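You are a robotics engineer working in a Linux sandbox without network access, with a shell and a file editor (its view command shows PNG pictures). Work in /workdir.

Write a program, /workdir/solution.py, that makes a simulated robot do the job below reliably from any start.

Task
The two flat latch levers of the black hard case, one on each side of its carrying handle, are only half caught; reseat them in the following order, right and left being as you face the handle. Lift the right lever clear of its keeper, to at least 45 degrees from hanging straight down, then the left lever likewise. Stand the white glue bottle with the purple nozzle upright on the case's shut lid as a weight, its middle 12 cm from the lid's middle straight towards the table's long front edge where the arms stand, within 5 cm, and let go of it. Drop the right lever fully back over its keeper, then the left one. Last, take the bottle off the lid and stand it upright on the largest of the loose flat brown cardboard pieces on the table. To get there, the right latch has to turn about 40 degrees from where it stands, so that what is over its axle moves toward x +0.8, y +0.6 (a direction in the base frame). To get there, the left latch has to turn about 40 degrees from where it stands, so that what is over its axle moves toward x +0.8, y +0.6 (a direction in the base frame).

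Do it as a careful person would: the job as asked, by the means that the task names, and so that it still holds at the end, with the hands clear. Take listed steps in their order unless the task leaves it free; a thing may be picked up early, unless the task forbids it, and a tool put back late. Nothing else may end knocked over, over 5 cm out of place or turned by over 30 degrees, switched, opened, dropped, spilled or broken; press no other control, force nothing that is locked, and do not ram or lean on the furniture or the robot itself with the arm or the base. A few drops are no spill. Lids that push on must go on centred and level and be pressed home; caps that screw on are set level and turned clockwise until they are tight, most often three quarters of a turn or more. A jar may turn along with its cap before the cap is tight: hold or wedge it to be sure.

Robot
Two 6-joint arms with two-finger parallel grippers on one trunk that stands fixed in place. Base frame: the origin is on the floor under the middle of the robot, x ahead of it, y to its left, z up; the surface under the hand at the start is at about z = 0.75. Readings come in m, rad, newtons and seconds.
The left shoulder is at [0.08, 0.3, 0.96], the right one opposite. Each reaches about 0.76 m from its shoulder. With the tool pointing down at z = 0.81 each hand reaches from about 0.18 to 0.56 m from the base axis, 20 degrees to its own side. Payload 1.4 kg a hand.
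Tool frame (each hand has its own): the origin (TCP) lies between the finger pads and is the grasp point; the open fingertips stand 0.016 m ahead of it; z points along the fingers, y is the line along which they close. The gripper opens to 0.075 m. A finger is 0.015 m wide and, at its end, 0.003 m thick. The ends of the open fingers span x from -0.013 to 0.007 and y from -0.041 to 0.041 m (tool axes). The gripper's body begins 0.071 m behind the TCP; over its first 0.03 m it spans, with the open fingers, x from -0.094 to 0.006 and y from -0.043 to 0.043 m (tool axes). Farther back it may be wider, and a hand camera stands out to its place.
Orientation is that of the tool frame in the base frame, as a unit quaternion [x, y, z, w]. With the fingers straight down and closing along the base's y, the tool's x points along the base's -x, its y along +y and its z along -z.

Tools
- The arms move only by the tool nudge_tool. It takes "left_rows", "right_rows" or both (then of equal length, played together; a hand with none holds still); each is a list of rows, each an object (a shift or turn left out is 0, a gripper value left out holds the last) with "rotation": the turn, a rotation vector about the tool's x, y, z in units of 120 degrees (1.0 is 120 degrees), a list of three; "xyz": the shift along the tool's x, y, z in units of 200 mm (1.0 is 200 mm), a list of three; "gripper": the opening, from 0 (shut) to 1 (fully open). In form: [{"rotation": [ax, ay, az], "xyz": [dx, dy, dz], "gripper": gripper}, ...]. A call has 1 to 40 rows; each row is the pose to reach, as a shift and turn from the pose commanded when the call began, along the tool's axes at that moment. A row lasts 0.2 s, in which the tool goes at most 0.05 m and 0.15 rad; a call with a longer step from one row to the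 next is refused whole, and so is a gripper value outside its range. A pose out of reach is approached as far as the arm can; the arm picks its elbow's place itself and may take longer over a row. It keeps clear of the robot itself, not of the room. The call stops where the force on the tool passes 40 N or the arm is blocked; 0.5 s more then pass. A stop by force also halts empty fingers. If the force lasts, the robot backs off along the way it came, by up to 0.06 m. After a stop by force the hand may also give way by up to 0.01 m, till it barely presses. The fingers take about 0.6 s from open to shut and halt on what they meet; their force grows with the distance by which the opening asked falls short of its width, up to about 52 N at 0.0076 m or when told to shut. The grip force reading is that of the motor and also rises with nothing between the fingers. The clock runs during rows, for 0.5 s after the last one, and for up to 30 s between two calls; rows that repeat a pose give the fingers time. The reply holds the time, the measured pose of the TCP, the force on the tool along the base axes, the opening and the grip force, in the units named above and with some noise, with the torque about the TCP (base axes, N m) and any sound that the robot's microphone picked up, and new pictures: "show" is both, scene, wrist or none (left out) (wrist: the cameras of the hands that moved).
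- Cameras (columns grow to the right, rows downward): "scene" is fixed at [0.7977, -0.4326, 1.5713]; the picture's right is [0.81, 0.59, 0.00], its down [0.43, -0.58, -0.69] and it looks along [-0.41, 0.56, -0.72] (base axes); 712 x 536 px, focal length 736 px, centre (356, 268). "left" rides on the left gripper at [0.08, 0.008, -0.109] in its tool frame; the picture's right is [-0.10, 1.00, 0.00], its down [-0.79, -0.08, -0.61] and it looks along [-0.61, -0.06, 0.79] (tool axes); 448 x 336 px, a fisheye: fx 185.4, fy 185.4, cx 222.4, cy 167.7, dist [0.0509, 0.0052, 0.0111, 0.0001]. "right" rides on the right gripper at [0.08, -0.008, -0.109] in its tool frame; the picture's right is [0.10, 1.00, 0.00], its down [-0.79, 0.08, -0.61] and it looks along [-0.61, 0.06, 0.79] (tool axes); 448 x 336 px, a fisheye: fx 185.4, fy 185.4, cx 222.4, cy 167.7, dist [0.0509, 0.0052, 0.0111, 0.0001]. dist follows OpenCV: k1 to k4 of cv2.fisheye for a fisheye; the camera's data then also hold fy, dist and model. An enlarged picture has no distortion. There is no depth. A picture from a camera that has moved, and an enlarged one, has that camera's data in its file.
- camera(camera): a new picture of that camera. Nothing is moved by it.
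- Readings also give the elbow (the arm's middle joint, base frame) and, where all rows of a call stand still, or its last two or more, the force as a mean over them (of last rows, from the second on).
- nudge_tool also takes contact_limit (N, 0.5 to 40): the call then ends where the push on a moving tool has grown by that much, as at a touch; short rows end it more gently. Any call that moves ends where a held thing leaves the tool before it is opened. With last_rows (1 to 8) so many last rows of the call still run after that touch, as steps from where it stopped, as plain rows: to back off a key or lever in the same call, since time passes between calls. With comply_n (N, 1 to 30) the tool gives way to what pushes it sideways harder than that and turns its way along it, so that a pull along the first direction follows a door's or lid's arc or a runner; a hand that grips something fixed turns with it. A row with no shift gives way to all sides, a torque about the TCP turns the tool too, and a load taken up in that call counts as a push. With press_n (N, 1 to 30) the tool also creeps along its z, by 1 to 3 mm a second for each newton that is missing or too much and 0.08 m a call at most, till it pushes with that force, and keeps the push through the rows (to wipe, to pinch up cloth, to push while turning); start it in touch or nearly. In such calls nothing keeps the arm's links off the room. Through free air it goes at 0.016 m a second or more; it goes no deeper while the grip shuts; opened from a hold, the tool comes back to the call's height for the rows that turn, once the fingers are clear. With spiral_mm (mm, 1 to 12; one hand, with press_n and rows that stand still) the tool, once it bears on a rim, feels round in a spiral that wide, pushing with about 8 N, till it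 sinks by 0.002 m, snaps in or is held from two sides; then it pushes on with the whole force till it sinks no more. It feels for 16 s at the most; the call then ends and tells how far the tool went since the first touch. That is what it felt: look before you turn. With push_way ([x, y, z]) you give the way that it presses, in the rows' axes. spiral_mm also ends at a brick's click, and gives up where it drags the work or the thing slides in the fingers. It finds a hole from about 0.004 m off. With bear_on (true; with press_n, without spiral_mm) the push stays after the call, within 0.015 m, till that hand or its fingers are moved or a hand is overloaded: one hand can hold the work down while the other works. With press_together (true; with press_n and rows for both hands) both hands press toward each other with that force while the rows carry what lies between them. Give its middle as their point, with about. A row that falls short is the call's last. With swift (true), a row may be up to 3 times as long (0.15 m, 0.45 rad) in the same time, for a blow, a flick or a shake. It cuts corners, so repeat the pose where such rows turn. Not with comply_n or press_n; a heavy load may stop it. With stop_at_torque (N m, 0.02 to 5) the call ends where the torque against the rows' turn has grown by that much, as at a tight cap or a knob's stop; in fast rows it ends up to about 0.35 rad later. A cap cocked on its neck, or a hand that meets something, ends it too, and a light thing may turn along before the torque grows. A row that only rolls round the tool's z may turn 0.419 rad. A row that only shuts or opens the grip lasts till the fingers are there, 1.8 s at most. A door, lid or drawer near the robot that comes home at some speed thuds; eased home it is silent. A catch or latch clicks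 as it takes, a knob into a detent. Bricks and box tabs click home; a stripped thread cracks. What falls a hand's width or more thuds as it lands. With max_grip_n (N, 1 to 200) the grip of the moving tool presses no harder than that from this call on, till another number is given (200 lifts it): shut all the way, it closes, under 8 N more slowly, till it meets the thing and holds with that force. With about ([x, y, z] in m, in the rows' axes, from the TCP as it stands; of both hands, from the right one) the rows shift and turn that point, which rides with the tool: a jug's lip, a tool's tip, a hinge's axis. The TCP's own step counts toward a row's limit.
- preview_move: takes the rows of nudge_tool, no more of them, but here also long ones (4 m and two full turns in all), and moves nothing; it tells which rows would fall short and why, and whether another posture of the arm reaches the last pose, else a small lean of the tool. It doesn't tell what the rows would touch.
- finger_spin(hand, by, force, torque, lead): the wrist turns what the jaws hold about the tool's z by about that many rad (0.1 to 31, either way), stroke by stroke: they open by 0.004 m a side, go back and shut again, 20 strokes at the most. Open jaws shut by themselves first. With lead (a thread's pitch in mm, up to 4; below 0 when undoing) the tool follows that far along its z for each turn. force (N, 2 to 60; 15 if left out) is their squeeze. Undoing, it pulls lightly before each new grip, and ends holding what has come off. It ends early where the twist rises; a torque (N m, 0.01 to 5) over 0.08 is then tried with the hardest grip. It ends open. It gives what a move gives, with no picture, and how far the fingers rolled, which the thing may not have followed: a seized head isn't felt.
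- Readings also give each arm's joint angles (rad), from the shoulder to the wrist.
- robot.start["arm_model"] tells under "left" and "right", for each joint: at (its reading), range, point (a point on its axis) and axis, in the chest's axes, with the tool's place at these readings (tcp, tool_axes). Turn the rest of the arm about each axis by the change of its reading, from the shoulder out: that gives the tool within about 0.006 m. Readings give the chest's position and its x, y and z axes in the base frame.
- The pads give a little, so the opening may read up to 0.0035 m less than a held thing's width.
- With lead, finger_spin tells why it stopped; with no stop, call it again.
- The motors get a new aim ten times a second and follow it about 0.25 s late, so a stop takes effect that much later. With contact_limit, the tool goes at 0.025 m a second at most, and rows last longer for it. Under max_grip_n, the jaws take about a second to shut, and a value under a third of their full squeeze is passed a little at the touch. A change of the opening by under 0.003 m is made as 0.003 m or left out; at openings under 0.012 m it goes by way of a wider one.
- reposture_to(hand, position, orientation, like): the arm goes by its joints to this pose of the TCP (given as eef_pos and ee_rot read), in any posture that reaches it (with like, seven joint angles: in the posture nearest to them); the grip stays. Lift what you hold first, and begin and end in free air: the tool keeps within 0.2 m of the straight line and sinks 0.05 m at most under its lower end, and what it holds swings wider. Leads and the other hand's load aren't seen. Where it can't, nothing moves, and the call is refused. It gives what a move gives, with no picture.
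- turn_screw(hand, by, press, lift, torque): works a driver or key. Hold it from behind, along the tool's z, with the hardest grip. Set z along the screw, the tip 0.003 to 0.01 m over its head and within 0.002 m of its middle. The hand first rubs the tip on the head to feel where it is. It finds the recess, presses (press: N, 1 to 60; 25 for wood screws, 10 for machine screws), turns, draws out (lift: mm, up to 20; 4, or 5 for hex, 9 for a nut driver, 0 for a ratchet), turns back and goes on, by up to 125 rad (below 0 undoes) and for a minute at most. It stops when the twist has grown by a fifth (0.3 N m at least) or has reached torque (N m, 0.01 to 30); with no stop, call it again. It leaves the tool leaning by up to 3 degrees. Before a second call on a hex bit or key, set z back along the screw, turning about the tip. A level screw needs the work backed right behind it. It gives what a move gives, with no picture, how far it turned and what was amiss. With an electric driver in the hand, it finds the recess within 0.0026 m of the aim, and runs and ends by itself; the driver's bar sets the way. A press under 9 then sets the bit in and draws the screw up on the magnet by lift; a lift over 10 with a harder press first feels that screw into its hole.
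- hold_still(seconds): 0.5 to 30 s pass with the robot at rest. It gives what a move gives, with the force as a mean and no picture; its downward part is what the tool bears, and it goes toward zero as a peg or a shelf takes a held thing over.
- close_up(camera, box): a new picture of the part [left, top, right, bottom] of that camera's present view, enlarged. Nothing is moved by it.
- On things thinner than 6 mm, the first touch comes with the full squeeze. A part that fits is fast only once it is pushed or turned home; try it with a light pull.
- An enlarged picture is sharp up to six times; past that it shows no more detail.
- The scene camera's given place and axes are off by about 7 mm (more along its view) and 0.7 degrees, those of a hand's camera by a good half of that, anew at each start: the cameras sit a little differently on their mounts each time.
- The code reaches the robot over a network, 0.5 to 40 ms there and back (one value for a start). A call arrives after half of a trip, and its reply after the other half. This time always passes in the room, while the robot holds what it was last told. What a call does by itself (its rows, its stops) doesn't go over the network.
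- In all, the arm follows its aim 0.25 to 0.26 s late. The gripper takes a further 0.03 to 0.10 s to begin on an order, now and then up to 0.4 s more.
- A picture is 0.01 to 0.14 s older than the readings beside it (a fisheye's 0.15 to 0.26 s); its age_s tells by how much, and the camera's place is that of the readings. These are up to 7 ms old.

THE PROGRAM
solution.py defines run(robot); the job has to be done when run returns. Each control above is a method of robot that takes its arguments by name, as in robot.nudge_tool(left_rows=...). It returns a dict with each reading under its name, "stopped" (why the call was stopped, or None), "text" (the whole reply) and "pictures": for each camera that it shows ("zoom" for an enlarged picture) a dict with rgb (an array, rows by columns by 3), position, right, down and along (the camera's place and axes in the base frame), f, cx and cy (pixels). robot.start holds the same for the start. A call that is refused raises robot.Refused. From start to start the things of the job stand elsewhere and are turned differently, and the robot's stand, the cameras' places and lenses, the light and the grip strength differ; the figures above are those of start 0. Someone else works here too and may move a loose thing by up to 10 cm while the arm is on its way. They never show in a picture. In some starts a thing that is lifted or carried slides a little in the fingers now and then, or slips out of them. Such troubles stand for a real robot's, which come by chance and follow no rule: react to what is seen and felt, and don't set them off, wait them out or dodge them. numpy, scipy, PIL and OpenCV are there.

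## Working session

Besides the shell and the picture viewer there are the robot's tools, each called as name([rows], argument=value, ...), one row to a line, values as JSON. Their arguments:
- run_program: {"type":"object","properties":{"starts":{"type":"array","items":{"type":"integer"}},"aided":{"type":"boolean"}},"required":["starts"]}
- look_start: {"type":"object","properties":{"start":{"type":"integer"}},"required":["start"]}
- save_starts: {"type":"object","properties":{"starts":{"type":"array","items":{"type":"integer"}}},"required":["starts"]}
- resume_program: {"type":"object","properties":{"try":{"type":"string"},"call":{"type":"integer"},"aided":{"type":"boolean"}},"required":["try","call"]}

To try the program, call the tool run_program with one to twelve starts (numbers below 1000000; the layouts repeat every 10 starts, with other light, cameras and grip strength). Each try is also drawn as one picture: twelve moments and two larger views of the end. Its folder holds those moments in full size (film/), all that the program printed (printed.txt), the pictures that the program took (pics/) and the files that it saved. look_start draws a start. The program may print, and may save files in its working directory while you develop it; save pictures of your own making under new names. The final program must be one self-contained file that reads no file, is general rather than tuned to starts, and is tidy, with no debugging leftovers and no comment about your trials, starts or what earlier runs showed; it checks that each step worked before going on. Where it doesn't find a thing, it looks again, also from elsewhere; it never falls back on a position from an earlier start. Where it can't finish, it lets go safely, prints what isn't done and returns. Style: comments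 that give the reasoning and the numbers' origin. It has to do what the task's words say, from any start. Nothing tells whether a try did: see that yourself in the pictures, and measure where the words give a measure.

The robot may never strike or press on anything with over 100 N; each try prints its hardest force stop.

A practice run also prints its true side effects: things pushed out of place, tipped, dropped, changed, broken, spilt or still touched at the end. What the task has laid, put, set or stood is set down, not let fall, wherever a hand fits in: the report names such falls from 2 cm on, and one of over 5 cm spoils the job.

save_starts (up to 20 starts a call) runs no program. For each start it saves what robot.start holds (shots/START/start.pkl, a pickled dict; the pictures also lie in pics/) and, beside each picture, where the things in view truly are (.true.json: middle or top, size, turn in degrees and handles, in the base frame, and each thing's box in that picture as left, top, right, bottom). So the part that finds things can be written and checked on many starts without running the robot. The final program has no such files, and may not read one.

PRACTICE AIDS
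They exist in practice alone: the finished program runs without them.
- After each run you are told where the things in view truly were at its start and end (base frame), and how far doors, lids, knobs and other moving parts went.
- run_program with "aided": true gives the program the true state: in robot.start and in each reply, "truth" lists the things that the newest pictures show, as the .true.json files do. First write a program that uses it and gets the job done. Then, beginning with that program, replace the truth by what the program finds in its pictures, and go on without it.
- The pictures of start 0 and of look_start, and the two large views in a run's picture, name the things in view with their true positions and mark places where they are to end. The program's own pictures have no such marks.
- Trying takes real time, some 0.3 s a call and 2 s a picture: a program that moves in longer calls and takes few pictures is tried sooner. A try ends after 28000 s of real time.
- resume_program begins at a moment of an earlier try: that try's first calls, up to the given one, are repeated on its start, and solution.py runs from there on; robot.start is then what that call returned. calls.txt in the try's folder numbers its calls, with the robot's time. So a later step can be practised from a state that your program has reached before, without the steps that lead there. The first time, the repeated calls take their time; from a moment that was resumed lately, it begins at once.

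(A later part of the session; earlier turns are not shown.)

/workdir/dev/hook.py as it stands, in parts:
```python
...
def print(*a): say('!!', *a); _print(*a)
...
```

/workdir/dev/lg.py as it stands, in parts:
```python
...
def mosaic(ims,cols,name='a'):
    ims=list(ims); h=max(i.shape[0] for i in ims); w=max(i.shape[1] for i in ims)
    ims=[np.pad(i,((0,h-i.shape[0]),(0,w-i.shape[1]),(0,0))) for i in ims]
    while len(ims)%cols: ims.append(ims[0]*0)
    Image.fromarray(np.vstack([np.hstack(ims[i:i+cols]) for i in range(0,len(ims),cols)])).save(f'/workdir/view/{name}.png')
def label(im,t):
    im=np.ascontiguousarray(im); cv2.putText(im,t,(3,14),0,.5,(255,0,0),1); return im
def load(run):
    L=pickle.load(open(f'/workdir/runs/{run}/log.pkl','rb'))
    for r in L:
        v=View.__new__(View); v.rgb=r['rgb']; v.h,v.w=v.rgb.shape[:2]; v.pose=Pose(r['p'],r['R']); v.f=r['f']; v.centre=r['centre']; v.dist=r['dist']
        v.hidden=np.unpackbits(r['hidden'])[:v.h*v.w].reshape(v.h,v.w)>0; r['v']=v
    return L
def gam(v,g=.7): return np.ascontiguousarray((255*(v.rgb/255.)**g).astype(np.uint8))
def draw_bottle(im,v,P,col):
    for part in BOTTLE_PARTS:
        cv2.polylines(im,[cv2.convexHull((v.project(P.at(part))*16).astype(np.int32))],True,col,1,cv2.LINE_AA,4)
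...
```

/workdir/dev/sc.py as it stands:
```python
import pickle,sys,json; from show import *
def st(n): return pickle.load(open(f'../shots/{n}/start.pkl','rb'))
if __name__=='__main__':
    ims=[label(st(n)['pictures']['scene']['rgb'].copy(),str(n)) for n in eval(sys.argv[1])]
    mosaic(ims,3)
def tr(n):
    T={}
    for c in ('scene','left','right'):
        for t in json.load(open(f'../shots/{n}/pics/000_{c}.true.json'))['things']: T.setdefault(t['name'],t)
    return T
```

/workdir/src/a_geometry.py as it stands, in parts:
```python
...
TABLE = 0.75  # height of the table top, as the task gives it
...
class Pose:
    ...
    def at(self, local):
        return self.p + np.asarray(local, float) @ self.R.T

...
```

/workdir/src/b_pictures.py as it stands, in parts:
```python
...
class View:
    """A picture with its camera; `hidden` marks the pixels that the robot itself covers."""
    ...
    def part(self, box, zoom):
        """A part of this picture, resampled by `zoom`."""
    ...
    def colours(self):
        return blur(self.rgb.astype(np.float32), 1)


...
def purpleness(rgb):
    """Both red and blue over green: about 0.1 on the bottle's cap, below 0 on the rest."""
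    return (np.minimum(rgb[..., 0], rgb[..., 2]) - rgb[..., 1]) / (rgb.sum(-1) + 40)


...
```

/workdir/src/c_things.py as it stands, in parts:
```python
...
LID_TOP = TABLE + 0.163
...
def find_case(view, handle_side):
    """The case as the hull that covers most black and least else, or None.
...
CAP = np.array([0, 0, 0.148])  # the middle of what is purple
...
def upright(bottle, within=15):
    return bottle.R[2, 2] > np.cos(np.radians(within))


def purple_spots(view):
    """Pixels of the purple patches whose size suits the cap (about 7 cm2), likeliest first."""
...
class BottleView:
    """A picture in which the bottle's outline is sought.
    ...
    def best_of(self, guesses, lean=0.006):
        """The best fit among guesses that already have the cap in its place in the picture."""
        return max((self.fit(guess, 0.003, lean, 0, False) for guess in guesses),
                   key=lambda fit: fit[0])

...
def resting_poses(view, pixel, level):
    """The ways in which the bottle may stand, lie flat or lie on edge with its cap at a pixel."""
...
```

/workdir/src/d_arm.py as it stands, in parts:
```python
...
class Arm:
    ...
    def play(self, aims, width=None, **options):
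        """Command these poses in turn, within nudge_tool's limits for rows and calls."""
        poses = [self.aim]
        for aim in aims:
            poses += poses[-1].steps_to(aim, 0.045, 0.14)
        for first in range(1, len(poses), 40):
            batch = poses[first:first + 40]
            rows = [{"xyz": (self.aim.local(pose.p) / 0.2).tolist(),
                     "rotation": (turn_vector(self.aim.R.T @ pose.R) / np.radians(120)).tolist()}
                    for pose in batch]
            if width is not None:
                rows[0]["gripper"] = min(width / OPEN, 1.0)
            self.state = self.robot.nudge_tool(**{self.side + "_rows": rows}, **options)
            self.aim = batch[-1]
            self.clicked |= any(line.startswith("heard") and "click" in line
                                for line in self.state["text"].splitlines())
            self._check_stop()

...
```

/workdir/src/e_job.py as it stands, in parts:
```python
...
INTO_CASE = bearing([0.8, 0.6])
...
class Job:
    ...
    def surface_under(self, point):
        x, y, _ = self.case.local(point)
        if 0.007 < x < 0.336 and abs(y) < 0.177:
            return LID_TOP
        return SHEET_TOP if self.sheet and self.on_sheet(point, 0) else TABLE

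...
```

run_program(starts=[2010,3121,4232,5343,6454,7565,8676,9787,10898,11909])

```text
start 2010: the program ran to its end; ended at 211 s after 128 calls; force stops 0; side effects: none; picture: runs/034_start2010/film.png
truly, at the start (base frame, m): right latch middle [0.686, -0.058, 0.86], turned to 19.6 degrees (shut 0.0, open 70.0); left latch middle [0.553, 0.132, 0.86], turned to 19.6 degrees (shut 0.0, open 70.0); glue bottle middle [0.47, -0.139, 0.837], turned -101.0 degrees; case lid middle [0.769, 0.142, 0.898], turned to 0.4 degrees (shut 0.0, open 112.0); cardboard sheet middle [0.305, 0.034, 0.751], turned 157.0 degrees; pencil middle [0.48, 0.34, 0.754], turned -70.0 degrees; cardboard offcut middle [0.471, 0.521, 0.751], turned -130.0 degrees; pen pot middle [0.61, 0.46, 0.799], turned -90.0 degrees; cardboard offcut middle [0.391, 0.619, 0.751], turned -65.0 degrees; carrying handle middle [0.627, 0.042, 0.793], turned to 0.0 degrees (shut 0.0, open 90.0); wooden ball middle [0.724, -0.192, 0.778], turned -90.0 degrees; eraser middle [0.515, 0.635, 0.756], turned -105.0 degrees; mug middle [0.63, 0.62, 0.797], turned 40.0 degrees; case computer middle [0.771, 0.143, 0.806], turned -55.0 degrees; wooden ball middle [0.805, -0.407, 0.86], turned 89.0 degrees; craft stick middle [0.495, -0.7, 0.751], turned -78.0 degrees
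truly, at the end (base frame, m): right latch middle [0.693, -0.054, 0.856], turned to -0.0 degrees (shut 0.0, open 70.0); left latch middle [0.559, 0.137, 0.856], turned to -0.0 degrees (shut 0.0, open 70.0); glue bottle middle [0.299, 0.034, 0.84], turned -94.0 degrees; case lid middle [0.769, 0.142, 0.898], turned to 0.2 degrees (shut 0.0, open 112.0); cardboard sheet middle [0.305, 0.034, 0.751], turned 157.0 degrees; cardboard offcut middle [0.471, 0.521, 0.751], turned -130.0 degrees; pencil middle [0.48, 0.34, 0.754], turned -70.0 degrees; craft stick middle [0.495, -0.7, 0.751], turned -78.0 degrees; pen pot middle [0.61, 0.46, 0.799], turned -90.0 degrees
truly, parts that move: right latch turns from 0 (shut) to 70 (open) degrees: 19.6 at the start, -0 to 58.8 on the way, -0 at the end; left latch turns from 0 (shut) to 70 (open) degrees: 19.6 at the start, -0 to 57.6 on the way, -0 at the end; case lid turns from 0 (shut) to 112 (open) degrees: 0.4 at the start, 0 to 0.5 on the way, 0.2 at the end; carrying handle turns from 0 (shut) to 90 (open) degrees: 0 at the start, 0 to 0 on the way, -0 at the end
The job is done.

start 3121: the program ran to its end; ended at 264 s after 151 calls; force stops 0; side effects: none; picture: runs/034_start3121/film.png
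truly, at the start (base frame, m): right latch middle [0.736, -0.008, 0.86], turned to 19.6 degrees (shut 0.0, open 70.0); left latch middle [0.603, 0.182, 0.86], turned to 19.6 degrees (shut 0.0, open 70.0); glue bottle middle [0.513, -0.086, 0.837], turned -48.0 degrees; case lid middle [0.819, 0.192, 0.898], turned to 0.4 degrees (shut 0.0, open 112.0); cardboard sheet middle [0.37, 0.197, 0.751], turned -70.0 degrees; pencil middle [0.53, 0.39, 0.754], turned -70.0 degrees; cardboard offcut middle [0.521, 0.571, 0.751], turned -130.0 degrees; pen pot middle [0.66, 0.51, 0.799], turned -90.0 degrees; carrying handle middle [0.677, 0.092, 0.793], turned to 0.0 degrees (shut 0.0, open 90.0); cardboard offcut middle [0.441, 0.669, 0.751], turned -65.0 degrees; craft stick middle [0.545, -0.65, 0.751], turned -78.0 degrees; wooden ball middle [0.774, -0.142, 0.778], turned -90.0 degrees; eraser middle [0.565, 0.685, 0.756], turned -105.0 degrees; case computer middle [0.821, 0.193, 0.806], turned -55.0 degrees
truly, at the end (base frame, m): right latch middle [0.743, -0.004, 0.856], turned to 0.0 degrees (shut 0.0, open 70.0); left latch middle [0.609, 0.187, 0.856], turned to -0.0 degrees (shut 0.0, open 70.0); glue bottle middle [0.377, 0.197, 0.84], turned -51.0 degrees; case lid middle [0.819, 0.192, 0.898], turned to 0.2 degrees (shut 0.0, open 112.0); cardboard sheet middle [0.37, 0.197, 0.751], turned -70.0 degrees; cardboard offcut middle [0.441, 0.669, 0.751], turned -65.0 degrees; cardboard offcut middle [0.521, 0.571, 0.751], turned -130.0 degrees; pencil middle [0.53, 0.39, 0.754], turned -70.0 degrees; craft stick middle [0.545, -0.65, 0.751], turned -78.0 degrees
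truly, parts that move: right latch turns from 0 (shut) to 70 (open) degrees: 19.6 at the start, 0 to 51 on the way, 0 at the end; left latch turns from 0 (shut) to 70 (open) degrees: 19.6 at the start, -0 to 59 on the way, -0 at the end; case lid turns from 0 (shut) to 112 (open) degrees: 0.4 at the start, 0.2 to 0.5 on the way, 0.2 at the end; carrying handle turns from 0 (shut) to 90 (open) degrees: 0 at the start, 0 to 0 on the way, -0 at the end
The job is done.

start 4232: the program ran to its end; ended at 211 s after 128 calls; force stops 0; side effects: none; picture: runs/034_start4232/film.png
truly, at the start (base frame, m): right latch middle [0.686, -0.058, 0.86], turned to 19.6 degrees (shut 0.0, open 70.0); left latch middle [0.553, 0.132, 0.86], turned to 19.6 degrees (shut 0.0, open 70.0); glue bottle middle [0.478, -0.051, 0.837], turned -91.0 degrees; case lid middle [0.769, 0.142, 0.898], turned to 0.4 degrees (shut 0.0, open 112.0); cardboard sheet middle [0.36, 0.166, 0.751], turned -25.0 degrees; pencil middle [0.48, 0.34, 0.754], turned -70.0 degrees; cardboard offcut middle [0.471, 0.521, 0.751], turned -130.0 degrees; pen pot middle [0.61, 0.46, 0.799], turned -90.0 degrees; cardboard offcut middle [0.391, 0.619, 0.751], turned -65.0 degrees; carrying handle middle [0.627, 0.042, 0.793], turned to 0.0 degrees (shut 0.0, open 90.0); wooden ball middle [0.724, -0.192, 0.778], turned -90.0 degrees; eraser middle [0.515, 0.635, 0.756], turned -105.0 degrees; mug middle [0.63, 0.62, 0.797], turned 40.0 degrees; case computer middle [0.771, 0.143, 0.806], turned -55.0 degrees; wooden ball middle [0.805, -0.407, 0.86], turned 89.0 degrees; craft stick middle [0.495, -0.7, 0.751], turned -78.0 degrees
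truly, at the end (base frame, m): right latch middle [0.693, -0.054, 0.856], turned to 0.0 degrees (shut 0.0, open 70.0); left latch middle [0.559, 0.137, 0.856], turned to 0.0 degrees (shut 0.0, open 70.0); glue bottle middle [0.364, 0.169, 0.84], turned -59.0 degrees; case lid middle [0.769, 0.142, 0.898], turned to 0.2 degrees (shut 0.0, open 112.0); cardboard sheet middle [0.36, 0.166, 0.751], turned -25.0 degrees; cardboard offcut middle [0.391, 0.619, 0.751], turned -65.0 degrees; cardboard offcut middle [0.471, 0.521, 0.751], turned -130.0 degrees; pencil middle [0.48, 0.34, 0.754], turned -70.0 degrees; eraser middle [0.515, 0.635, 0.756], turned -105.0 degrees; craft stick middle [0.495, -0.7, 0.751], turned -78.0 degrees; pen pot middle [0.61, 0.46, 0.799], turned -90.0 degrees; mug middle [0.63, 0.62, 0.797], turned 40.0 degrees
truly, parts that move: right latch turns from 0 (shut) to 70 (open) degrees: 19.6 at the start, -0 to 63.2 on the way, 0 at the end; left latch turns from 0 (shut) to 70 (open) degrees: 19.6 at the start, -0 to 57.4 on the way, 0 at the end; case lid turns from 0 (shut) to 112 (open) degrees: 0.4 at the start, 0.1 to 0.5 on the way, 0.2 at the end; carrying handle turns from 0 (shut) to 90 (open) degrees: 0 at the start, 0 to 0 on the way, -0 at the end
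The job is done.

start 5343: the program ran to its end; ended at 206 s after 128 calls; force stops 0; side effects: none; picture: runs/034_start5343/film.png
truly, at the start (base frame, m): right latch middle [0.686, -0.058, 0.86], turned to 19.6 degrees (shut 0.0, open 70.0); left latch middle [0.553, 0.132, 0.86], turned to 19.6 degrees (shut 0.0, open 70.0); glue bottle middle [0.466, -0.081, 0.837], turned 88.0 degrees; case lid middle [0.769, 0.142, 0.898], turned to 0.4 degrees (shut 0.0, open 112.0); cardboard sheet middle [0.407, 0.131, 0.751], turned -1.0 degrees; pencil middle [0.48, 0.34, 0.754], turned -70.0 degrees; cardboard offcut middle [0.471, 0.521, 0.751], turned -130.0 degrees; pen pot middle [0.61, 0.46, 0.799], turned -90.0 degrees; cardboard offcut middle [0.391, 0.619, 0.751], turned -65.0 degrees; carrying handle middle [0.627, 0.042, 0.793], turned to 0.0 degrees (shut 0.0, open 90.0); wooden ball middle [0.724, -0.192, 0.778], turned -90.0 degrees; eraser middle [0.515, 0.635, 0.756], turned -105.0 degrees; mug middle [0.63, 0.62, 0.797], turned 40.0 degrees; case computer middle [0.771, 0.143, 0.806], turned -55.0 degrees; wooden ball middle [0.805, -0.407, 0.86], turned 89.0 degrees; craft stick middle [0.495, -0.7, 0.751], turned -78.0 degrees
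truly, at the end (base frame, m): right latch middle [0.693, -0.054, 0.856], turned to 0.0 degrees (shut 0.0, open 70.0); left latch middle [0.559, 0.137, 0.856], turned to -0.0 degrees (shut 0.0, open 70.0); glue bottle middle [0.41, 0.134, 0.84], turned 120.0 degrees; case lid middle [0.769, 0.142, 0.898], turned to 0.2 degrees (shut 0.0, open 112.0); cardboard sheet middle [0.407, 0.131, 0.751], turned -1.0 degrees; cardboard offcut middle [0.391, 0.619, 0.751], turned -65.0 degrees; cardboard offcut middle [0.471, 0.521, 0.751], turned -130.0 degrees; pencil middle [0.48, 0.34, 0.754], turned -70.0 degrees; eraser middle [0.515, 0.635, 0.756], turned -105.0 degrees; craft stick middle [0.495, -0.7, 0.751], turned -78.0 degrees; pen pot middle [0.61, 0.46, 0.799], turned -90.0 degrees; mug middle [0.63, 0.62, 0.797], turned 40.0 degrees
truly, parts that move: right latch turns from 0 (shut) to 70 (open) degrees: 19.6 at the start, -0 to 59.2 on the way, 0 at the end; left latch turns from 0 (shut) to 70 (open) degrees: 19.6 at the start, -0 to 63 on the way, -0 at the end; case lid turns from 0 (shut) to 112 (open) degrees: 0.4 at the start, 0 to 0.5 on the way, 0.2 at the end; carrying handle turns from 0 (shut) to 90 (open) degrees: 0 at the start, 0 to 0 on the way, -0 at the end
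The job is done.

start 6454: the program ran to its end; ended at 212 s after 129 calls; force stops 0; side effects: none; picture: runs/034_start6454/film.png
truly, at the start (base frame, m): right latch middle [0.686, -0.058, 0.86], turned to 19.6 degrees (shut 0.0, open 70.0); left latch middle [0.553, 0.132, 0.86], turned to 19.6 degrees (shut 0.0, open 70.0); glue bottle middle [0.47, -0.12, 0.837], turned -90.0 degrees; case lid middle [0.769, 0.142, 0.898], turned to 0.4 degrees (shut 0.0, open 112.0); cardboard sheet middle [0.377, 0.081, 0.751], turned -127.0 degrees; pencil middle [0.48, 0.34, 0.754], turned -70.0 degrees; cardboard offcut middle [0.471, 0.521, 0.751], turned -130.0 degrees; pen pot middle [0.61, 0.46, 0.799], turned -90.0 degrees; cardboard offcut middle [0.391, 0.619, 0.751], turned -65.0 degrees; carrying handle middle [0.627, 0.042, 0.793], turned to 0.0 degrees (shut 0.0, open 90.0); wooden ball middle [0.724, -0.192, 0.778], turned -90.0 degrees; eraser middle [0.515, 0.635, 0.756], turned -105.0 degrees; mug middle [0.63, 0.62, 0.797], turned 40.0 degrees; case computer middle [0.771, 0.143, 0.806], turned -55.0 degrees; wooden ball middle [0.805, -0.407, 0.86], turned 89.0 degrees; craft stick middle [0.495, -0.7, 0.751], turned -78.0 degrees
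truly, at the end (base frame, m): right latch middle [0.693, -0.054, 0.856], turned to -0.0 degrees (shut 0.0, open 70.0); left latch middle [0.559, 0.137, 0.856], turned to -0.0 degrees (shut 0.0, open 70.0); glue bottle middle [0.378, 0.081, 0.84], turned -70.0 degrees; case lid middle [0.769, 0.142, 0.898], turned to 0.2 degrees (shut 0.0, open 112.0); cardboard sheet middle [0.377, 0.081, 0.751], turned -127.0 degrees; cardboard offcut middle [0.391, 0.619, 0.751], turned -65.0 degrees; cardboard offcut middle [0.471, 0.521, 0.751], turned -130.0 degrees; pencil middle [0.48, 0.34, 0.754], turned -70.0 degrees; eraser middle [0.515, 0.635, 0.756], turned -105.0 degrees; craft stick middle [0.495, -0.7, 0.751], turned -78.0 degrees; pen pot middle [0.61, 0.46, 0.799], turned -90.0 degrees
truly, parts that move: right latch turns from 0 (shut) to 70 (open) degrees: 19.6 at the start, -0 to 62.9 on the way, -0 at the end; left latch turns from 0 (shut) to 70 (open) degrees: 19.6 at the start, -0 to 56.8 on the way, -0 at the end; case lid turns from 0 (shut) to 112 (open) degrees: 0.4 at the start, 0 to 0.5 on the way, 0.2 at the end; carrying handle turns from 0 (shut) to 90 (open) degrees: 0 at the start, 0 to 0 on the way, -0 at the end
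The job is done.

start 7565: the program ran to its end; ended at 244 s after 151 calls; force stops 0; side effects: none; picture: runs/034_start7565/film.png
truly, at the start (base frame, m): right latch middle [0.686, -0.108, 0.86], turned to 19.6 degrees (shut 0.0, open 70.0); left latch middle [0.553, 0.082, 0.86], turned to 19.6 degrees (shut 0.0, open 70.0); glue bottle middle [0.463, -0.164, 0.837], turned -168.0 degrees; case lid middle [0.769, 0.092, 0.898], turned to 0.4 degrees (shut 0.0, open 112.0); cardboard sheet middle [0.321, -0.047, 0.751], turned -54.0 degrees; pencil middle [0.48, 0.29, 0.754], turned -70.0 degrees; cardboard offcut middle [0.471, 0.471, 0.751], turned -130.0 degrees; pen pot middle [0.61, 0.41, 0.799], turned -90.0 degrees; cardboard offcut middle [0.391, 0.569, 0.751], turned -65.0 degrees; eraser middle [0.515, 0.585, 0.756], turned -105.0 degrees; wooden ball middle [0.724, -0.242, 0.778], turned -90.0 degrees; mug middle [0.63, 0.57, 0.797], turned 40.0 degrees; carrying handle middle [0.627, -0.008, 0.793], turned to 0.0 degrees (shut 0.0, open 90.0); case computer middle [0.771, 0.093, 0.806], turned -55.0 degrees; wooden ball middle [0.805, -0.457, 0.86], turned 89.0 degrees
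truly, at the end (base frame, m): right latch middle [0.693, -0.104, 0.856], turned to -0.0 degrees (shut 0.0, open 70.0); left latch middle [0.559, 0.087, 0.856], turned to -0.0 degrees (shut 0.0, open 70.0); glue bottle middle [0.325, -0.047, 0.84], turned 107.0 degrees; case lid middle [0.769, 0.092, 0.898], turned to 0.2 degrees (shut 0.0, open 112.0); cardboard sheet middle [0.321, -0.047, 0.751], turned -54.0 degrees; cardboard offcut middle [0.391, 0.569, 0.751], turned -65.0 degrees; cardboard offcut middle [0.471, 0.471, 0.751], turned -130.0 degrees; eraser middle [0.515, 0.585, 0.756], turned -105.0 degrees; pencil middle [0.48, 0.29, 0.754], turned -70.0 degrees; craft stick middle [0.495, -0.75, 0.751], turned -78.0 degrees; pen pot middle [0.61, 0.41, 0.799], turned -90.0 degrees; mug middle [0.63, 0.57, 0.797], turned 40.0 degrees
truly, parts that move: right latch turns from 0 (shut) to 70 (open) degrees: 19.6 at the start, 0 to 57.6 on the way, -0 at the end; left latch turns from 0 (shut) to 70 (open) degrees: 19.6 at the start, -0 to 55.9 on the way, -0 at the end; case lid turns from 0 (shut) to 112 (open) degrees: 0.4 at the start, 0 to 0.5 on the way, 0.2 at the end; carrying handle turns from 0 (shut) to 90 (open) degrees: 0 at the start, 0 to 0 on the way, -0 at the end
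Setback in 'stand the bottle on the lid': stopped in row 4 (left hand): the held thing left the tool
The job is done.

start 8676: the program ran to its end; ended at 257 s after 152 calls; force stops 0; side effects: none; picture: runs/034_start8676/film.png
truly, at the start (base frame, m): right latch middle [0.686, -0.058, 0.86], turned to 19.6 degrees (shut 0.0, open 70.0); left latch middle [0.553, 0.132, 0.86], turned to 19.6 degrees (shut 0.0, open 70.0); glue bottle middle [0.47, -0.12, 0.837], turned -90.0 degrees; case lid middle [0.769, 0.142, 0.898], turned to 0.4 degrees (shut 0.0, open 112.0); cardboard sheet middle [0.288, 0.067, 0.751], turned -136.0 degrees; pencil middle [0.48, 0.34, 0.754], turned -70.0 degrees; cardboard offcut middle [0.471, 0.521, 0.751], turned -130.0 degrees; pen pot middle [0.61, 0.46, 0.799], turned -90.0 degrees; cardboard offcut middle [0.391, 0.619, 0.751], turned -65.0 degrees; carrying handle middle [0.627, 0.042, 0.793], turned to 0.0 degrees (shut 0.0, open 90.0); wooden ball middle [0.724, -0.192, 0.778], turned -90.0 degrees; eraser middle [0.515, 0.635, 0.756], turned -105.0 degrees; mug middle [0.63, 0.62, 0.797], turned 40.0 degrees; case computer middle [0.771, 0.143, 0.806], turned -55.0 degrees; wooden ball middle [0.805, -0.407, 0.86], turned 89.0 degrees; craft stick middle [0.495, -0.7, 0.751], turned -78.0 degrees
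truly, at the end (base frame, m): right latch middle [0.693, -0.054, 0.856], turned to 0.0 degrees (shut 0.0, open 70.0); left latch middle [0.559, 0.137, 0.856], turned to 0.0 degrees (shut 0.0, open 70.0); glue bottle middle [0.282, 0.064, 0.84], turned -90.0 degrees; case lid middle [0.769, 0.142, 0.898], turned to 0.2 degrees (shut 0.0, open 112.0); cardboard sheet middle [0.288, 0.067, 0.751], turned -136.0 degrees; cardboard offcut middle [0.391, 0.619, 0.751], turned -65.0 degrees; cardboard offcut middle [0.471, 0.521, 0.751], turned -130.0 degrees; pencil middle [0.48, 0.34, 0.754], turned -70.0 degrees; eraser middle [0.515, 0.635, 0.756], turned -105.0 degrees; craft stick middle [0.495, -0.7, 0.751], turned -78.0 degrees; pen pot middle [0.61, 0.46, 0.799], turned -90.0 degrees
truly, parts that move: right latch turns from 0 (shut) to 70 (open) degrees: 19.6 at the start, 0 to 59.1 on the way, 0 at the end; left latch turns from 0 (shut) to 70 (open) degrees: 19.6 at the start, -0 to 60.8 on the way, 0 at the end; case lid turns from 0 (shut) to 112 (open) degrees: 0.4 at the start, 0 to 0.5 on the way, 0.2 at the end; carrying handle turns from 0 (shut) to 90 (open) degrees: 0 at the start, 0 to 0 on the way, -0 at the end
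Setback in 'stand the bottle on the lid': stopped in row 4 (left hand): the held thing left the tool
The job is done.

start 9787: the program ran to its end; ended at 437 s after 178 calls; force stops 0; side effects: none; picture: runs/034_start9787/film.png
truly, at the start (base frame, m): right latch middle [0.686, -0.058, 0.86], turned to 19.6 degrees (shut 0.0, open 70.0); left latch middle [0.553, 0.132, 0.86], turned to 19.6 degrees (shut 0.0, open 70.0); glue bottle middle [0.463, -0.125, 0.837], turned -83.0 degrees; case lid middle [0.769, 0.142, 0.898], turned to 0.4 degrees (shut 0.0, open 112.0); cardboard sheet middle [0.336, 0.129, 0.751], turned 157.0 degrees; pencil middle [0.48, 0.34, 0.754], turned -70.0 degrees; cardboard offcut middle [0.471, 0.521, 0.751], turned -130.0 degrees; pen pot middle [0.61, 0.46, 0.799], turned -90.0 degrees; cardboard offcut middle [0.391, 0.619, 0.751], turned -65.0 degrees; carrying handle middle [0.627, 0.042, 0.793], turned to 0.0 degrees (shut 0.0, open 90.0); wooden ball middle [0.724, -0.192, 0.778], turned -90.0 degrees; eraser middle [0.515, 0.635, 0.756], turned -105.0 degrees; mug middle [0.63, 0.62, 0.797], turned 40.0 degrees; case computer middle [0.771, 0.143, 0.806], turned -55.0 degrees; wooden ball middle [0.805, -0.407, 0.86], turned 89.0 degrees; craft stick middle [0.495, -0.7, 0.751], turned -78.0 degrees
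truly, at the end (base frame, m): right latch middle [0.678, -0.064, 0.87], turned to 55.5 degrees (shut 0.0, open 70.0); left latch middle [0.545, 0.127, 0.871], turned to 57.6 degrees (shut 0.0, open 70.0); glue bottle middle [0.652, 0.145, 0.998], turned -9.0 degrees; case lid middle [0.769, 0.142, 0.898], turned to 0.3 degrees (shut 0.0, open 112.0); cardboard sheet middle [0.336, 0.129, 0.751], turned 157.0 degrees; cardboard offcut middle [0.391, 0.619, 0.751], turned -65.0 degrees; cardboard offcut middle [0.471, 0.521, 0.751], turned -130.0 degrees; pencil middle [0.48, 0.34, 0.754], turned -70.0 degrees; eraser middle [0.515, 0.635, 0.756], turned -105.0 degrees; craft stick middle [0.495, -0.7, 0.751], turned -78.0 degrees; pen pot middle [0.61, 0.46, 0.799], turned -90.0 degrees; mug middle [0.63, 0.62, 0.797], turned 40.0 degrees
truly, parts that move: right latch turns from 0 (shut) to 70 (open) degrees: 19.6 at the start, 19.6 to 55.6 on the way, 55.5 at the end; left latch turns from 0 (shut) to 70 (open) degrees: 19.6 at the start, 19.4 to 57.6 on the way, 57.6 at the end; case lid turns from 0 (shut) to 112 (open) degrees: 0.4 at the start, 0.3 to 0.5 on the way, 0.3 at the end; carrying handle turns from 0 (shut) to 90 (open) degrees: 0 at the start, 0 to 0 on the way, 0 at the end
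Setback in 'stand the bottle on the lid': the hand does not see the bottle where it was
Setback in 'stand the bottle on the lid': the hand does not see the bottle where it was
Setback in 'stand the bottle on the lid': the hand does not see the bottle where it was
Setback in 'stand the bottle on the lid': the hand does not see the bottle where it was
Setback in 'stand the bottle on the lid': the hand does not see the bottle where it was
Setback in 'stand the bottle on the lid': the hand does not see the bottle where it was
Setback in 'stand the bottle on the lid': the hand does not see the bottle where it was
Not done: stand the bottle on the lid; drop the right lever; drop the left lever; stand the bottle on the cardboard

start 10898: the program ran to its end; ended at 202 s after 124 calls; force stops 0; side effects: none; picture: runs/034_start10898/film.png
truly, at the start (base frame, m): right latch middle [0.686, -0.108, 0.86], turned to 19.6 degrees (shut 0.0, open 70.0); left latch middle [0.553, 0.082, 0.86], turned to 19.6 degrees (shut 0.0, open 70.0); glue bottle middle [0.472, -0.147, 0.837], turned 87.0 degrees; case lid middle [0.769, 0.092, 0.898], turned to 0.4 degrees (shut 0.0, open 112.0); cardboard sheet middle [0.304, 0.049, 0.751], turned -38.0 degrees; pencil middle [0.48, 0.29, 0.754], turned -70.0 degrees; cardboard offcut middle [0.471, 0.471, 0.751], turned -130.0 degrees; pen pot middle [0.61, 0.41, 0.799], turned -90.0 degrees; cardboard offcut middle [0.391, 0.569, 0.751], turned -65.0 degrees; eraser middle [0.515, 0.585, 0.756], turned -105.0 degrees; wooden ball middle [0.724, -0.242, 0.778], turned -90.0 degrees; mug middle [0.63, 0.57, 0.797], turned 40.0 degrees; carrying handle middle [0.627, -0.008, 0.793], turned to 0.0 degrees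 (shut 0.0, open 90.0); wooden ball middle [0.805, -0.457, 0.86], turned 89.0 degrees; case computer middle [0.771, 0.093, 0.806], turned -55.0 degrees
truly, at the end (base frame, m): right latch middle [0.693, -0.104, 0.856], turned to 0.0 degrees (shut 0.0, open 70.0); left latch middle [0.559, 0.087, 0.856], turned to 0.0 degrees (shut 0.0, open 70.0); glue bottle middle [0.305, 0.05, 0.84], turned 95.0 degrees; case lid middle [0.769, 0.092, 0.898], turned to 0.2 degrees (shut 0.0, open 112.0); cardboard sheet middle [0.304, 0.049, 0.751], turned -38.0 degrees; cardboard offcut middle [0.391, 0.569, 0.751], turned -65.0 degrees; cardboard offcut middle [0.471, 0.471, 0.751], turned -130.0 degrees; eraser middle [0.515, 0.585, 0.756], turned -105.0 degrees; pencil middle [0.48, 0.29, 0.754], turned -70.0 degrees; pen pot middle [0.61, 0.41, 0.799], turned -90.0 degrees; craft stick middle [0.495, -0.75, 0.751], turned -78.0 degrees; mug middle [0.63, 0.57, 0.797], turned 40.0 degrees
truly, parts that move: right latch turns from 0 (shut) to 70 (open) degrees: 19.6 at the start, 0 to 57.4 on the way, 0 at the end; left latch turns from 0 (shut) to 70 (open) degrees: 19.6 at the start, -0 to 57.6 on the way, 0 at the end; case lid turns from 0 (shut) to 112 (open) degrees: 0.4 at the start, 0 to 0.5 on the way, 0.2 at the end; carrying handle turns from 0 (shut) to 90 (open) degrees: 0 at the start, 0 to 0 on the way, -0 at the end
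The job is done.

start 11909: the program ran to its end; ended at 205 s after 125 calls; force stops 0; side effects: none; picture: runs/034_start11909/film.png
truly, at the start (base frame, m): right latch middle [0.686, -0.108, 0.86], turned to 19.6 degrees (shut 0.0, open 70.0); left latch middle [0.553, 0.082, 0.86], turned to 19.6 degrees (shut 0.0, open 70.0); glue bottle middle [0.463, -0.113, 0.837], turned 84.0 degrees; case lid middle [0.769, 0.092, 0.898], turned to 0.4 degrees (shut 0.0, open 112.0); cardboard sheet middle [0.4, 0.072, 0.751], turned -56.0 degrees; pencil middle [0.48, 0.29, 0.754], turned -70.0 degrees; cardboard offcut middle [0.471, 0.471, 0.751], turned -130.0 degrees; pen pot middle [0.61, 0.41, 0.799], turned -90.0 degrees; cardboard offcut middle [0.391, 0.569, 0.751], turned -65.0 degrees; eraser middle [0.515, 0.585, 0.756], turned -105.0 degrees; wooden ball middle [0.724, -0.242, 0.778], turned -90.0 degrees; mug middle [0.63, 0.57, 0.797], turned 40.0 degrees; carrying handle middle [0.627, -0.008, 0.793], turned to 0.0 degrees (shut 0.0, open 90.0); case computer middle [0.771, 0.093, 0.806], turned -55.0 degrees; wooden ball middle [0.805, -0.457, 0.86], turned 89.0 degrees
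truly, at the end (base frame, m): right latch middle [0.693, -0.104, 0.856], turned to 0.0 degrees (shut 0.0, open 70.0); left latch middle [0.559, 0.087, 0.856], turned to 0.0 degrees (shut 0.0, open 70.0); glue bottle middle [0.407, 0.074, 0.84], turned 116.0 degrees; case lid middle [0.769, 0.092, 0.898], turned to 0.2 degrees (shut 0.0, open 112.0); cardboard sheet middle [0.4, 0.072, 0.751], turned -56.0 degrees; cardboard offcut middle [0.391, 0.569, 0.751], turned -65.0 degrees; cardboard offcut middle [0.471, 0.471, 0.751], turned -130.0 degrees; eraser middle [0.515, 0.585, 0.756], turned -105.0 degrees; pencil middle [0.48, 0.29, 0.754], turned -70.0 degrees; pen pot middle [0.61, 0.41, 0.799], turned -90.0 degrees; craft stick middle [0.495, -0.75, 0.751], turned -78.0 degrees
truly, parts that move: right latch turns from 0 (shut) to 70 (open) degrees: 19.6 at the start, -0 to 59.5 on the way, 0 at the end; left latch turns from 0 (shut) to 70 (open) degrees: 19.6 at the start, -0 to 60.5 on the way, 0 at the end; case lid turns from 0 (shut) to 112 (open) degrees: 0.4 at the start, 0.1 to 0.5 on the way, 0.2 at the end; carrying handle turns from 0 (shut) to 90 (open) degrees: 0 at the start, 0 to 0 on the way, -0 at the end
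The job is done.
```

```bash
cd /workdir/runs/034_start9787; sed -n '50,100p' calls.txt | tr '\n' ';' | sed 's/nudge_tool/n/g'; echo; ls pics | grep png | tr '\n' ' '; cd /workdir/dev; python3 - <<'EOF'
from lg import *
import os
d='/workdir/runs/034_start9787/pics/'
fs=sorted(f for f in os.listdir(d) if f.endswith('png'))
fs=[f for f in fs if 55<=int(f[:3])<=90][:12]
mosaic([label(cv2.resize(np.array(Image.open(d+f).convert('RGB')),(400,300)),f) for f in fs],4)
EOF
```

```text
50 85.0 s n;51 85.0 s camera;52 87.9 s n;53 90.2 s n;54 91.5 s n;55 97.0 s n;56 97.0 s camera;57 97.3 s close_up;58 98.7 s n;59 100.0 s n;60 100.7 s n;61 101.5 s n;62 102.4 s n;63 104.5 s n;64 109.7 s n;65 109.7 s camera;66 113.5 s close_up;67 114.0 s camera;68 117.9 s close_up;69 123.4 s n;70 123.4 s camera;71 127.2 s close_up;72 129.6 s n;73 129.6 s camera;74 131.2 s n;75 131.9 s n;76 132.8 s n;77 133.6 s n;78 133.6 s camera;79 137.5 s close_up;80 142.7 s n;81 142.7 s camera;82 147.4 s close_up;83 148.3 s camera;84 156.5 s close_up;85 163.4 s n;86 163.4 s camera;87 170.8 s close_up;88 173.7 s n;89 173.7 s camera;90 175.3 s n;91 176.1 s n;92 177.0 s n;93 177.7 s n;94 177.8 s camera;95 185.1 s close_up;96 190.6 s n;97 190.6 s camera;98 197.9 s close_up;99 198.9 s camera;100 205.9 s close_up;
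000_left.png 000_right.png 000_scene.png 001_zoom.png 003_zoom.png 005_scene.png 006_zoom.png 009_zoom.png 012_scene.png 015_scene.png 016_zoom.png 018_zoom.png 021_zoom.png 032_zoom.png 035_scene.png 038_scene.png 040_zoom.png 042_zoom.png 053_zoom.png 054_scene.png 057_scene.png 059_left.png 060_scene.png 062_left.png 069_scene.png 070_zoom.png 080_scene.png 081_zoom.png 082_scene.png 083_zoom.png 086_scene.png 087_zoom.png 089_left.png 095_scene.png 096_zoom.png 099_scene.png 100_zoom.png 101_scene.png 102_zoom.png 105_scene.png 106_zoom.png 109_left.png 114_scene.png 115_zoom.png 118_scene.png 119_zoom.png 120_scene.png 121_zoom.png 124_scene.png 125_zoom.png 127_left.png 133_scene.png 134_zoom.png 137_scene.png 138_zoom.png 139_scene.png 140_zoom.png 143_scene.png 144_zoom.png 146_left.png 152_scene.png 153_zoom.png 155_scene.png 156_zoom.png 157_scene.png 158_zoom.png 160_scene.png 161_zoom.png 163_left.png 168_scene.png 169_zoom.png 171_scene.png 172_zoom.png 173_scene.png 174_zoom.png 176_scene.png 177_zoom.png 179_left.png 184_scene.png 185_zoom.png 187_scene.png 188_zoom.png 189_scene.png 190_zoom.png 192_scene.png 193_zoom.png 195_left.png 200_scene.png 201_zoom.png 203_scene.png 204_zoom.png 
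```

View /workdir/view/a.png

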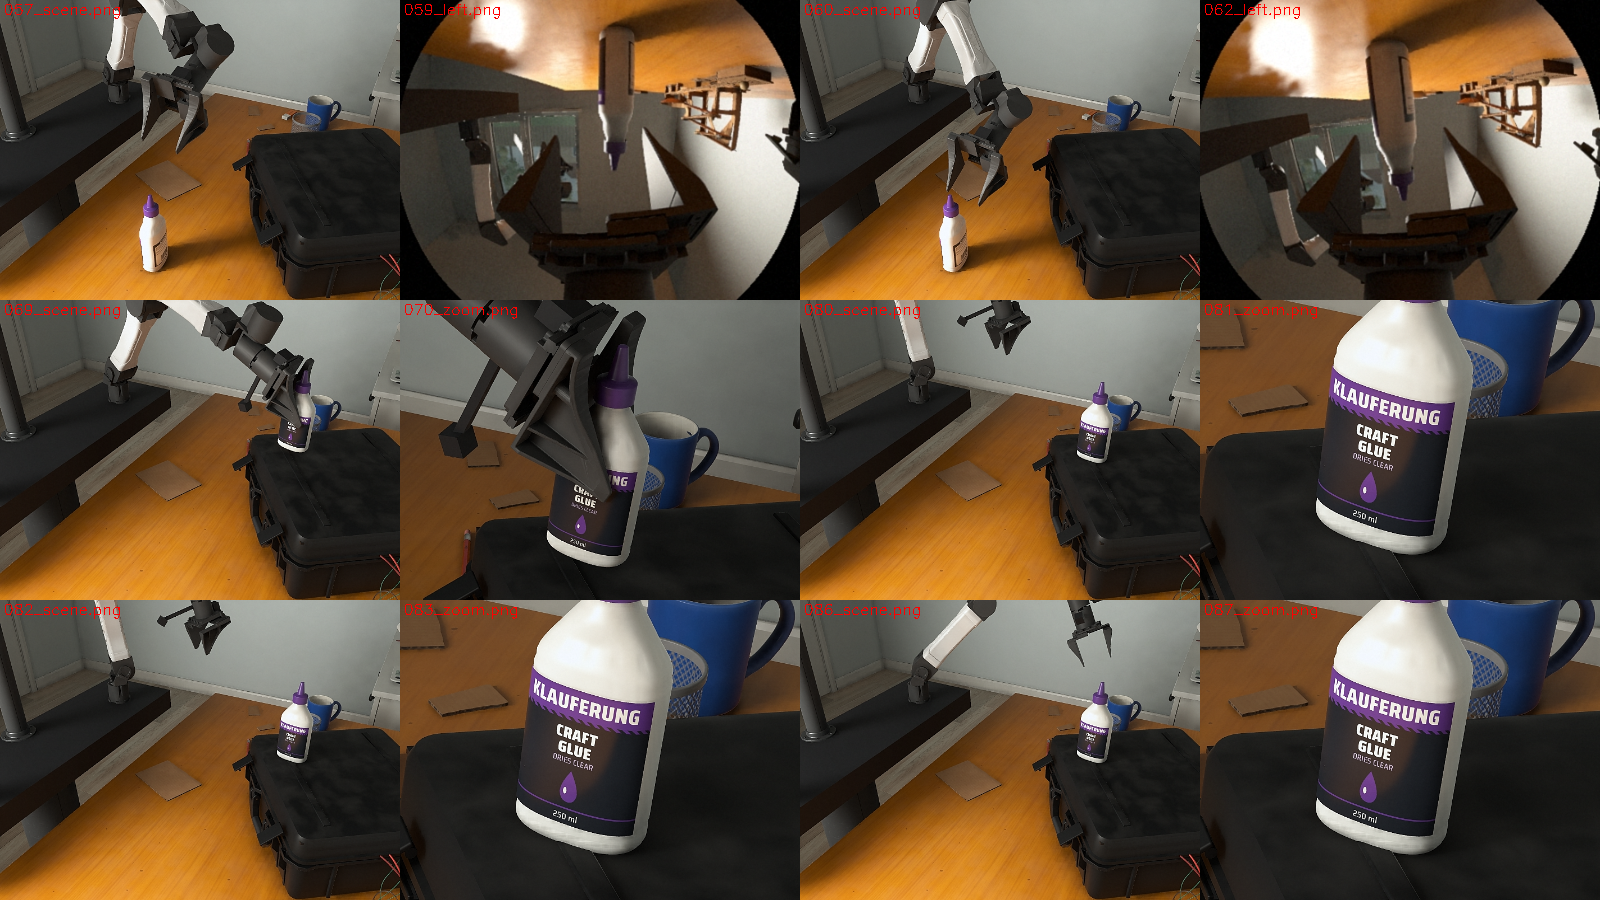

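```bash
cd /workdir/dev; cat > t51.py <<'EOF'
from lg import *
from sc import st
def pic(path):
    j=json.load(open(path+'.json')); j['rgb']=np.array(Image.open(path+'.png').convert('RGB')); return View(j)
if __name__=='__main__':
    d='/workdir/runs/034_start9787/pics/'
    class Rb: pass
    rb=Rb(); rb.start=st(2); J=Job(rb); J.case=find_case(pic(d+'005_scene'),INTO_CASE); print(J.case.p)
    view=pic(d+'080_scene'); spots=purple_spots(view); print(spots)
    mask=(purpleness(view.colours())>0.04).astype(np.uint8); print(cv2.connectedComponentsWithStats(mask)[2])
    ims=[]
    for standing,px in product((True,False),spots):
        guesses=[g for level in (TABLE,LID_TOP) for g in resting_poses(view,px,level) if upright(g)==standing and abs(J.surface_under(g.at([0,0,.06]))-level)<.01]
        if guesses:
            box=view.box(guesses[0].at(CAP),.19); v=view.part(box,460/(box[2]-box[0])); q,b=BottleView(v).best_of(guesses); print(standing,px,len(guesses),'%.2f'%q,b.p*1e3)
            im=gam(v); draw_bottle(im,v,b,(0,255,0)); ims.append(label(im,'%.2f'%q))
    mosaic(ims,4)
EOF
python3 t51.py
```

```text
[0.6 0.1 0.8]
[array([523.4, 231. ]), array([511.8, 265.5]), array([534. , 171.3])]
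[[     0      0    712    536 380282]
 [   520    147     27     40    651]
 [   498    215     52     28    523]
 [   585    214      4      5      7]
 [   584    220      1      3      3]
 [   583    224      1      3      3]
 [   582    228      1      1      1]
 [   581    230      1      1      1]
 [   498    257     22     16    159]
 [   537    277      2      1      2]]
True [523.4 231. ] 24 0.28 [686.   29.5 913.1]
True [534.  171.3] 24 0.60 [645.8 167.4 914.9]
False [523.4 231. ] 116 0.74 [618.2 404.3 780.8]
False [511.8 265.5] 123 0.43 [470.6 540.9 764.3]
False [534.  171.3] 72 0.49 [631.4 764.4 768. ]
```

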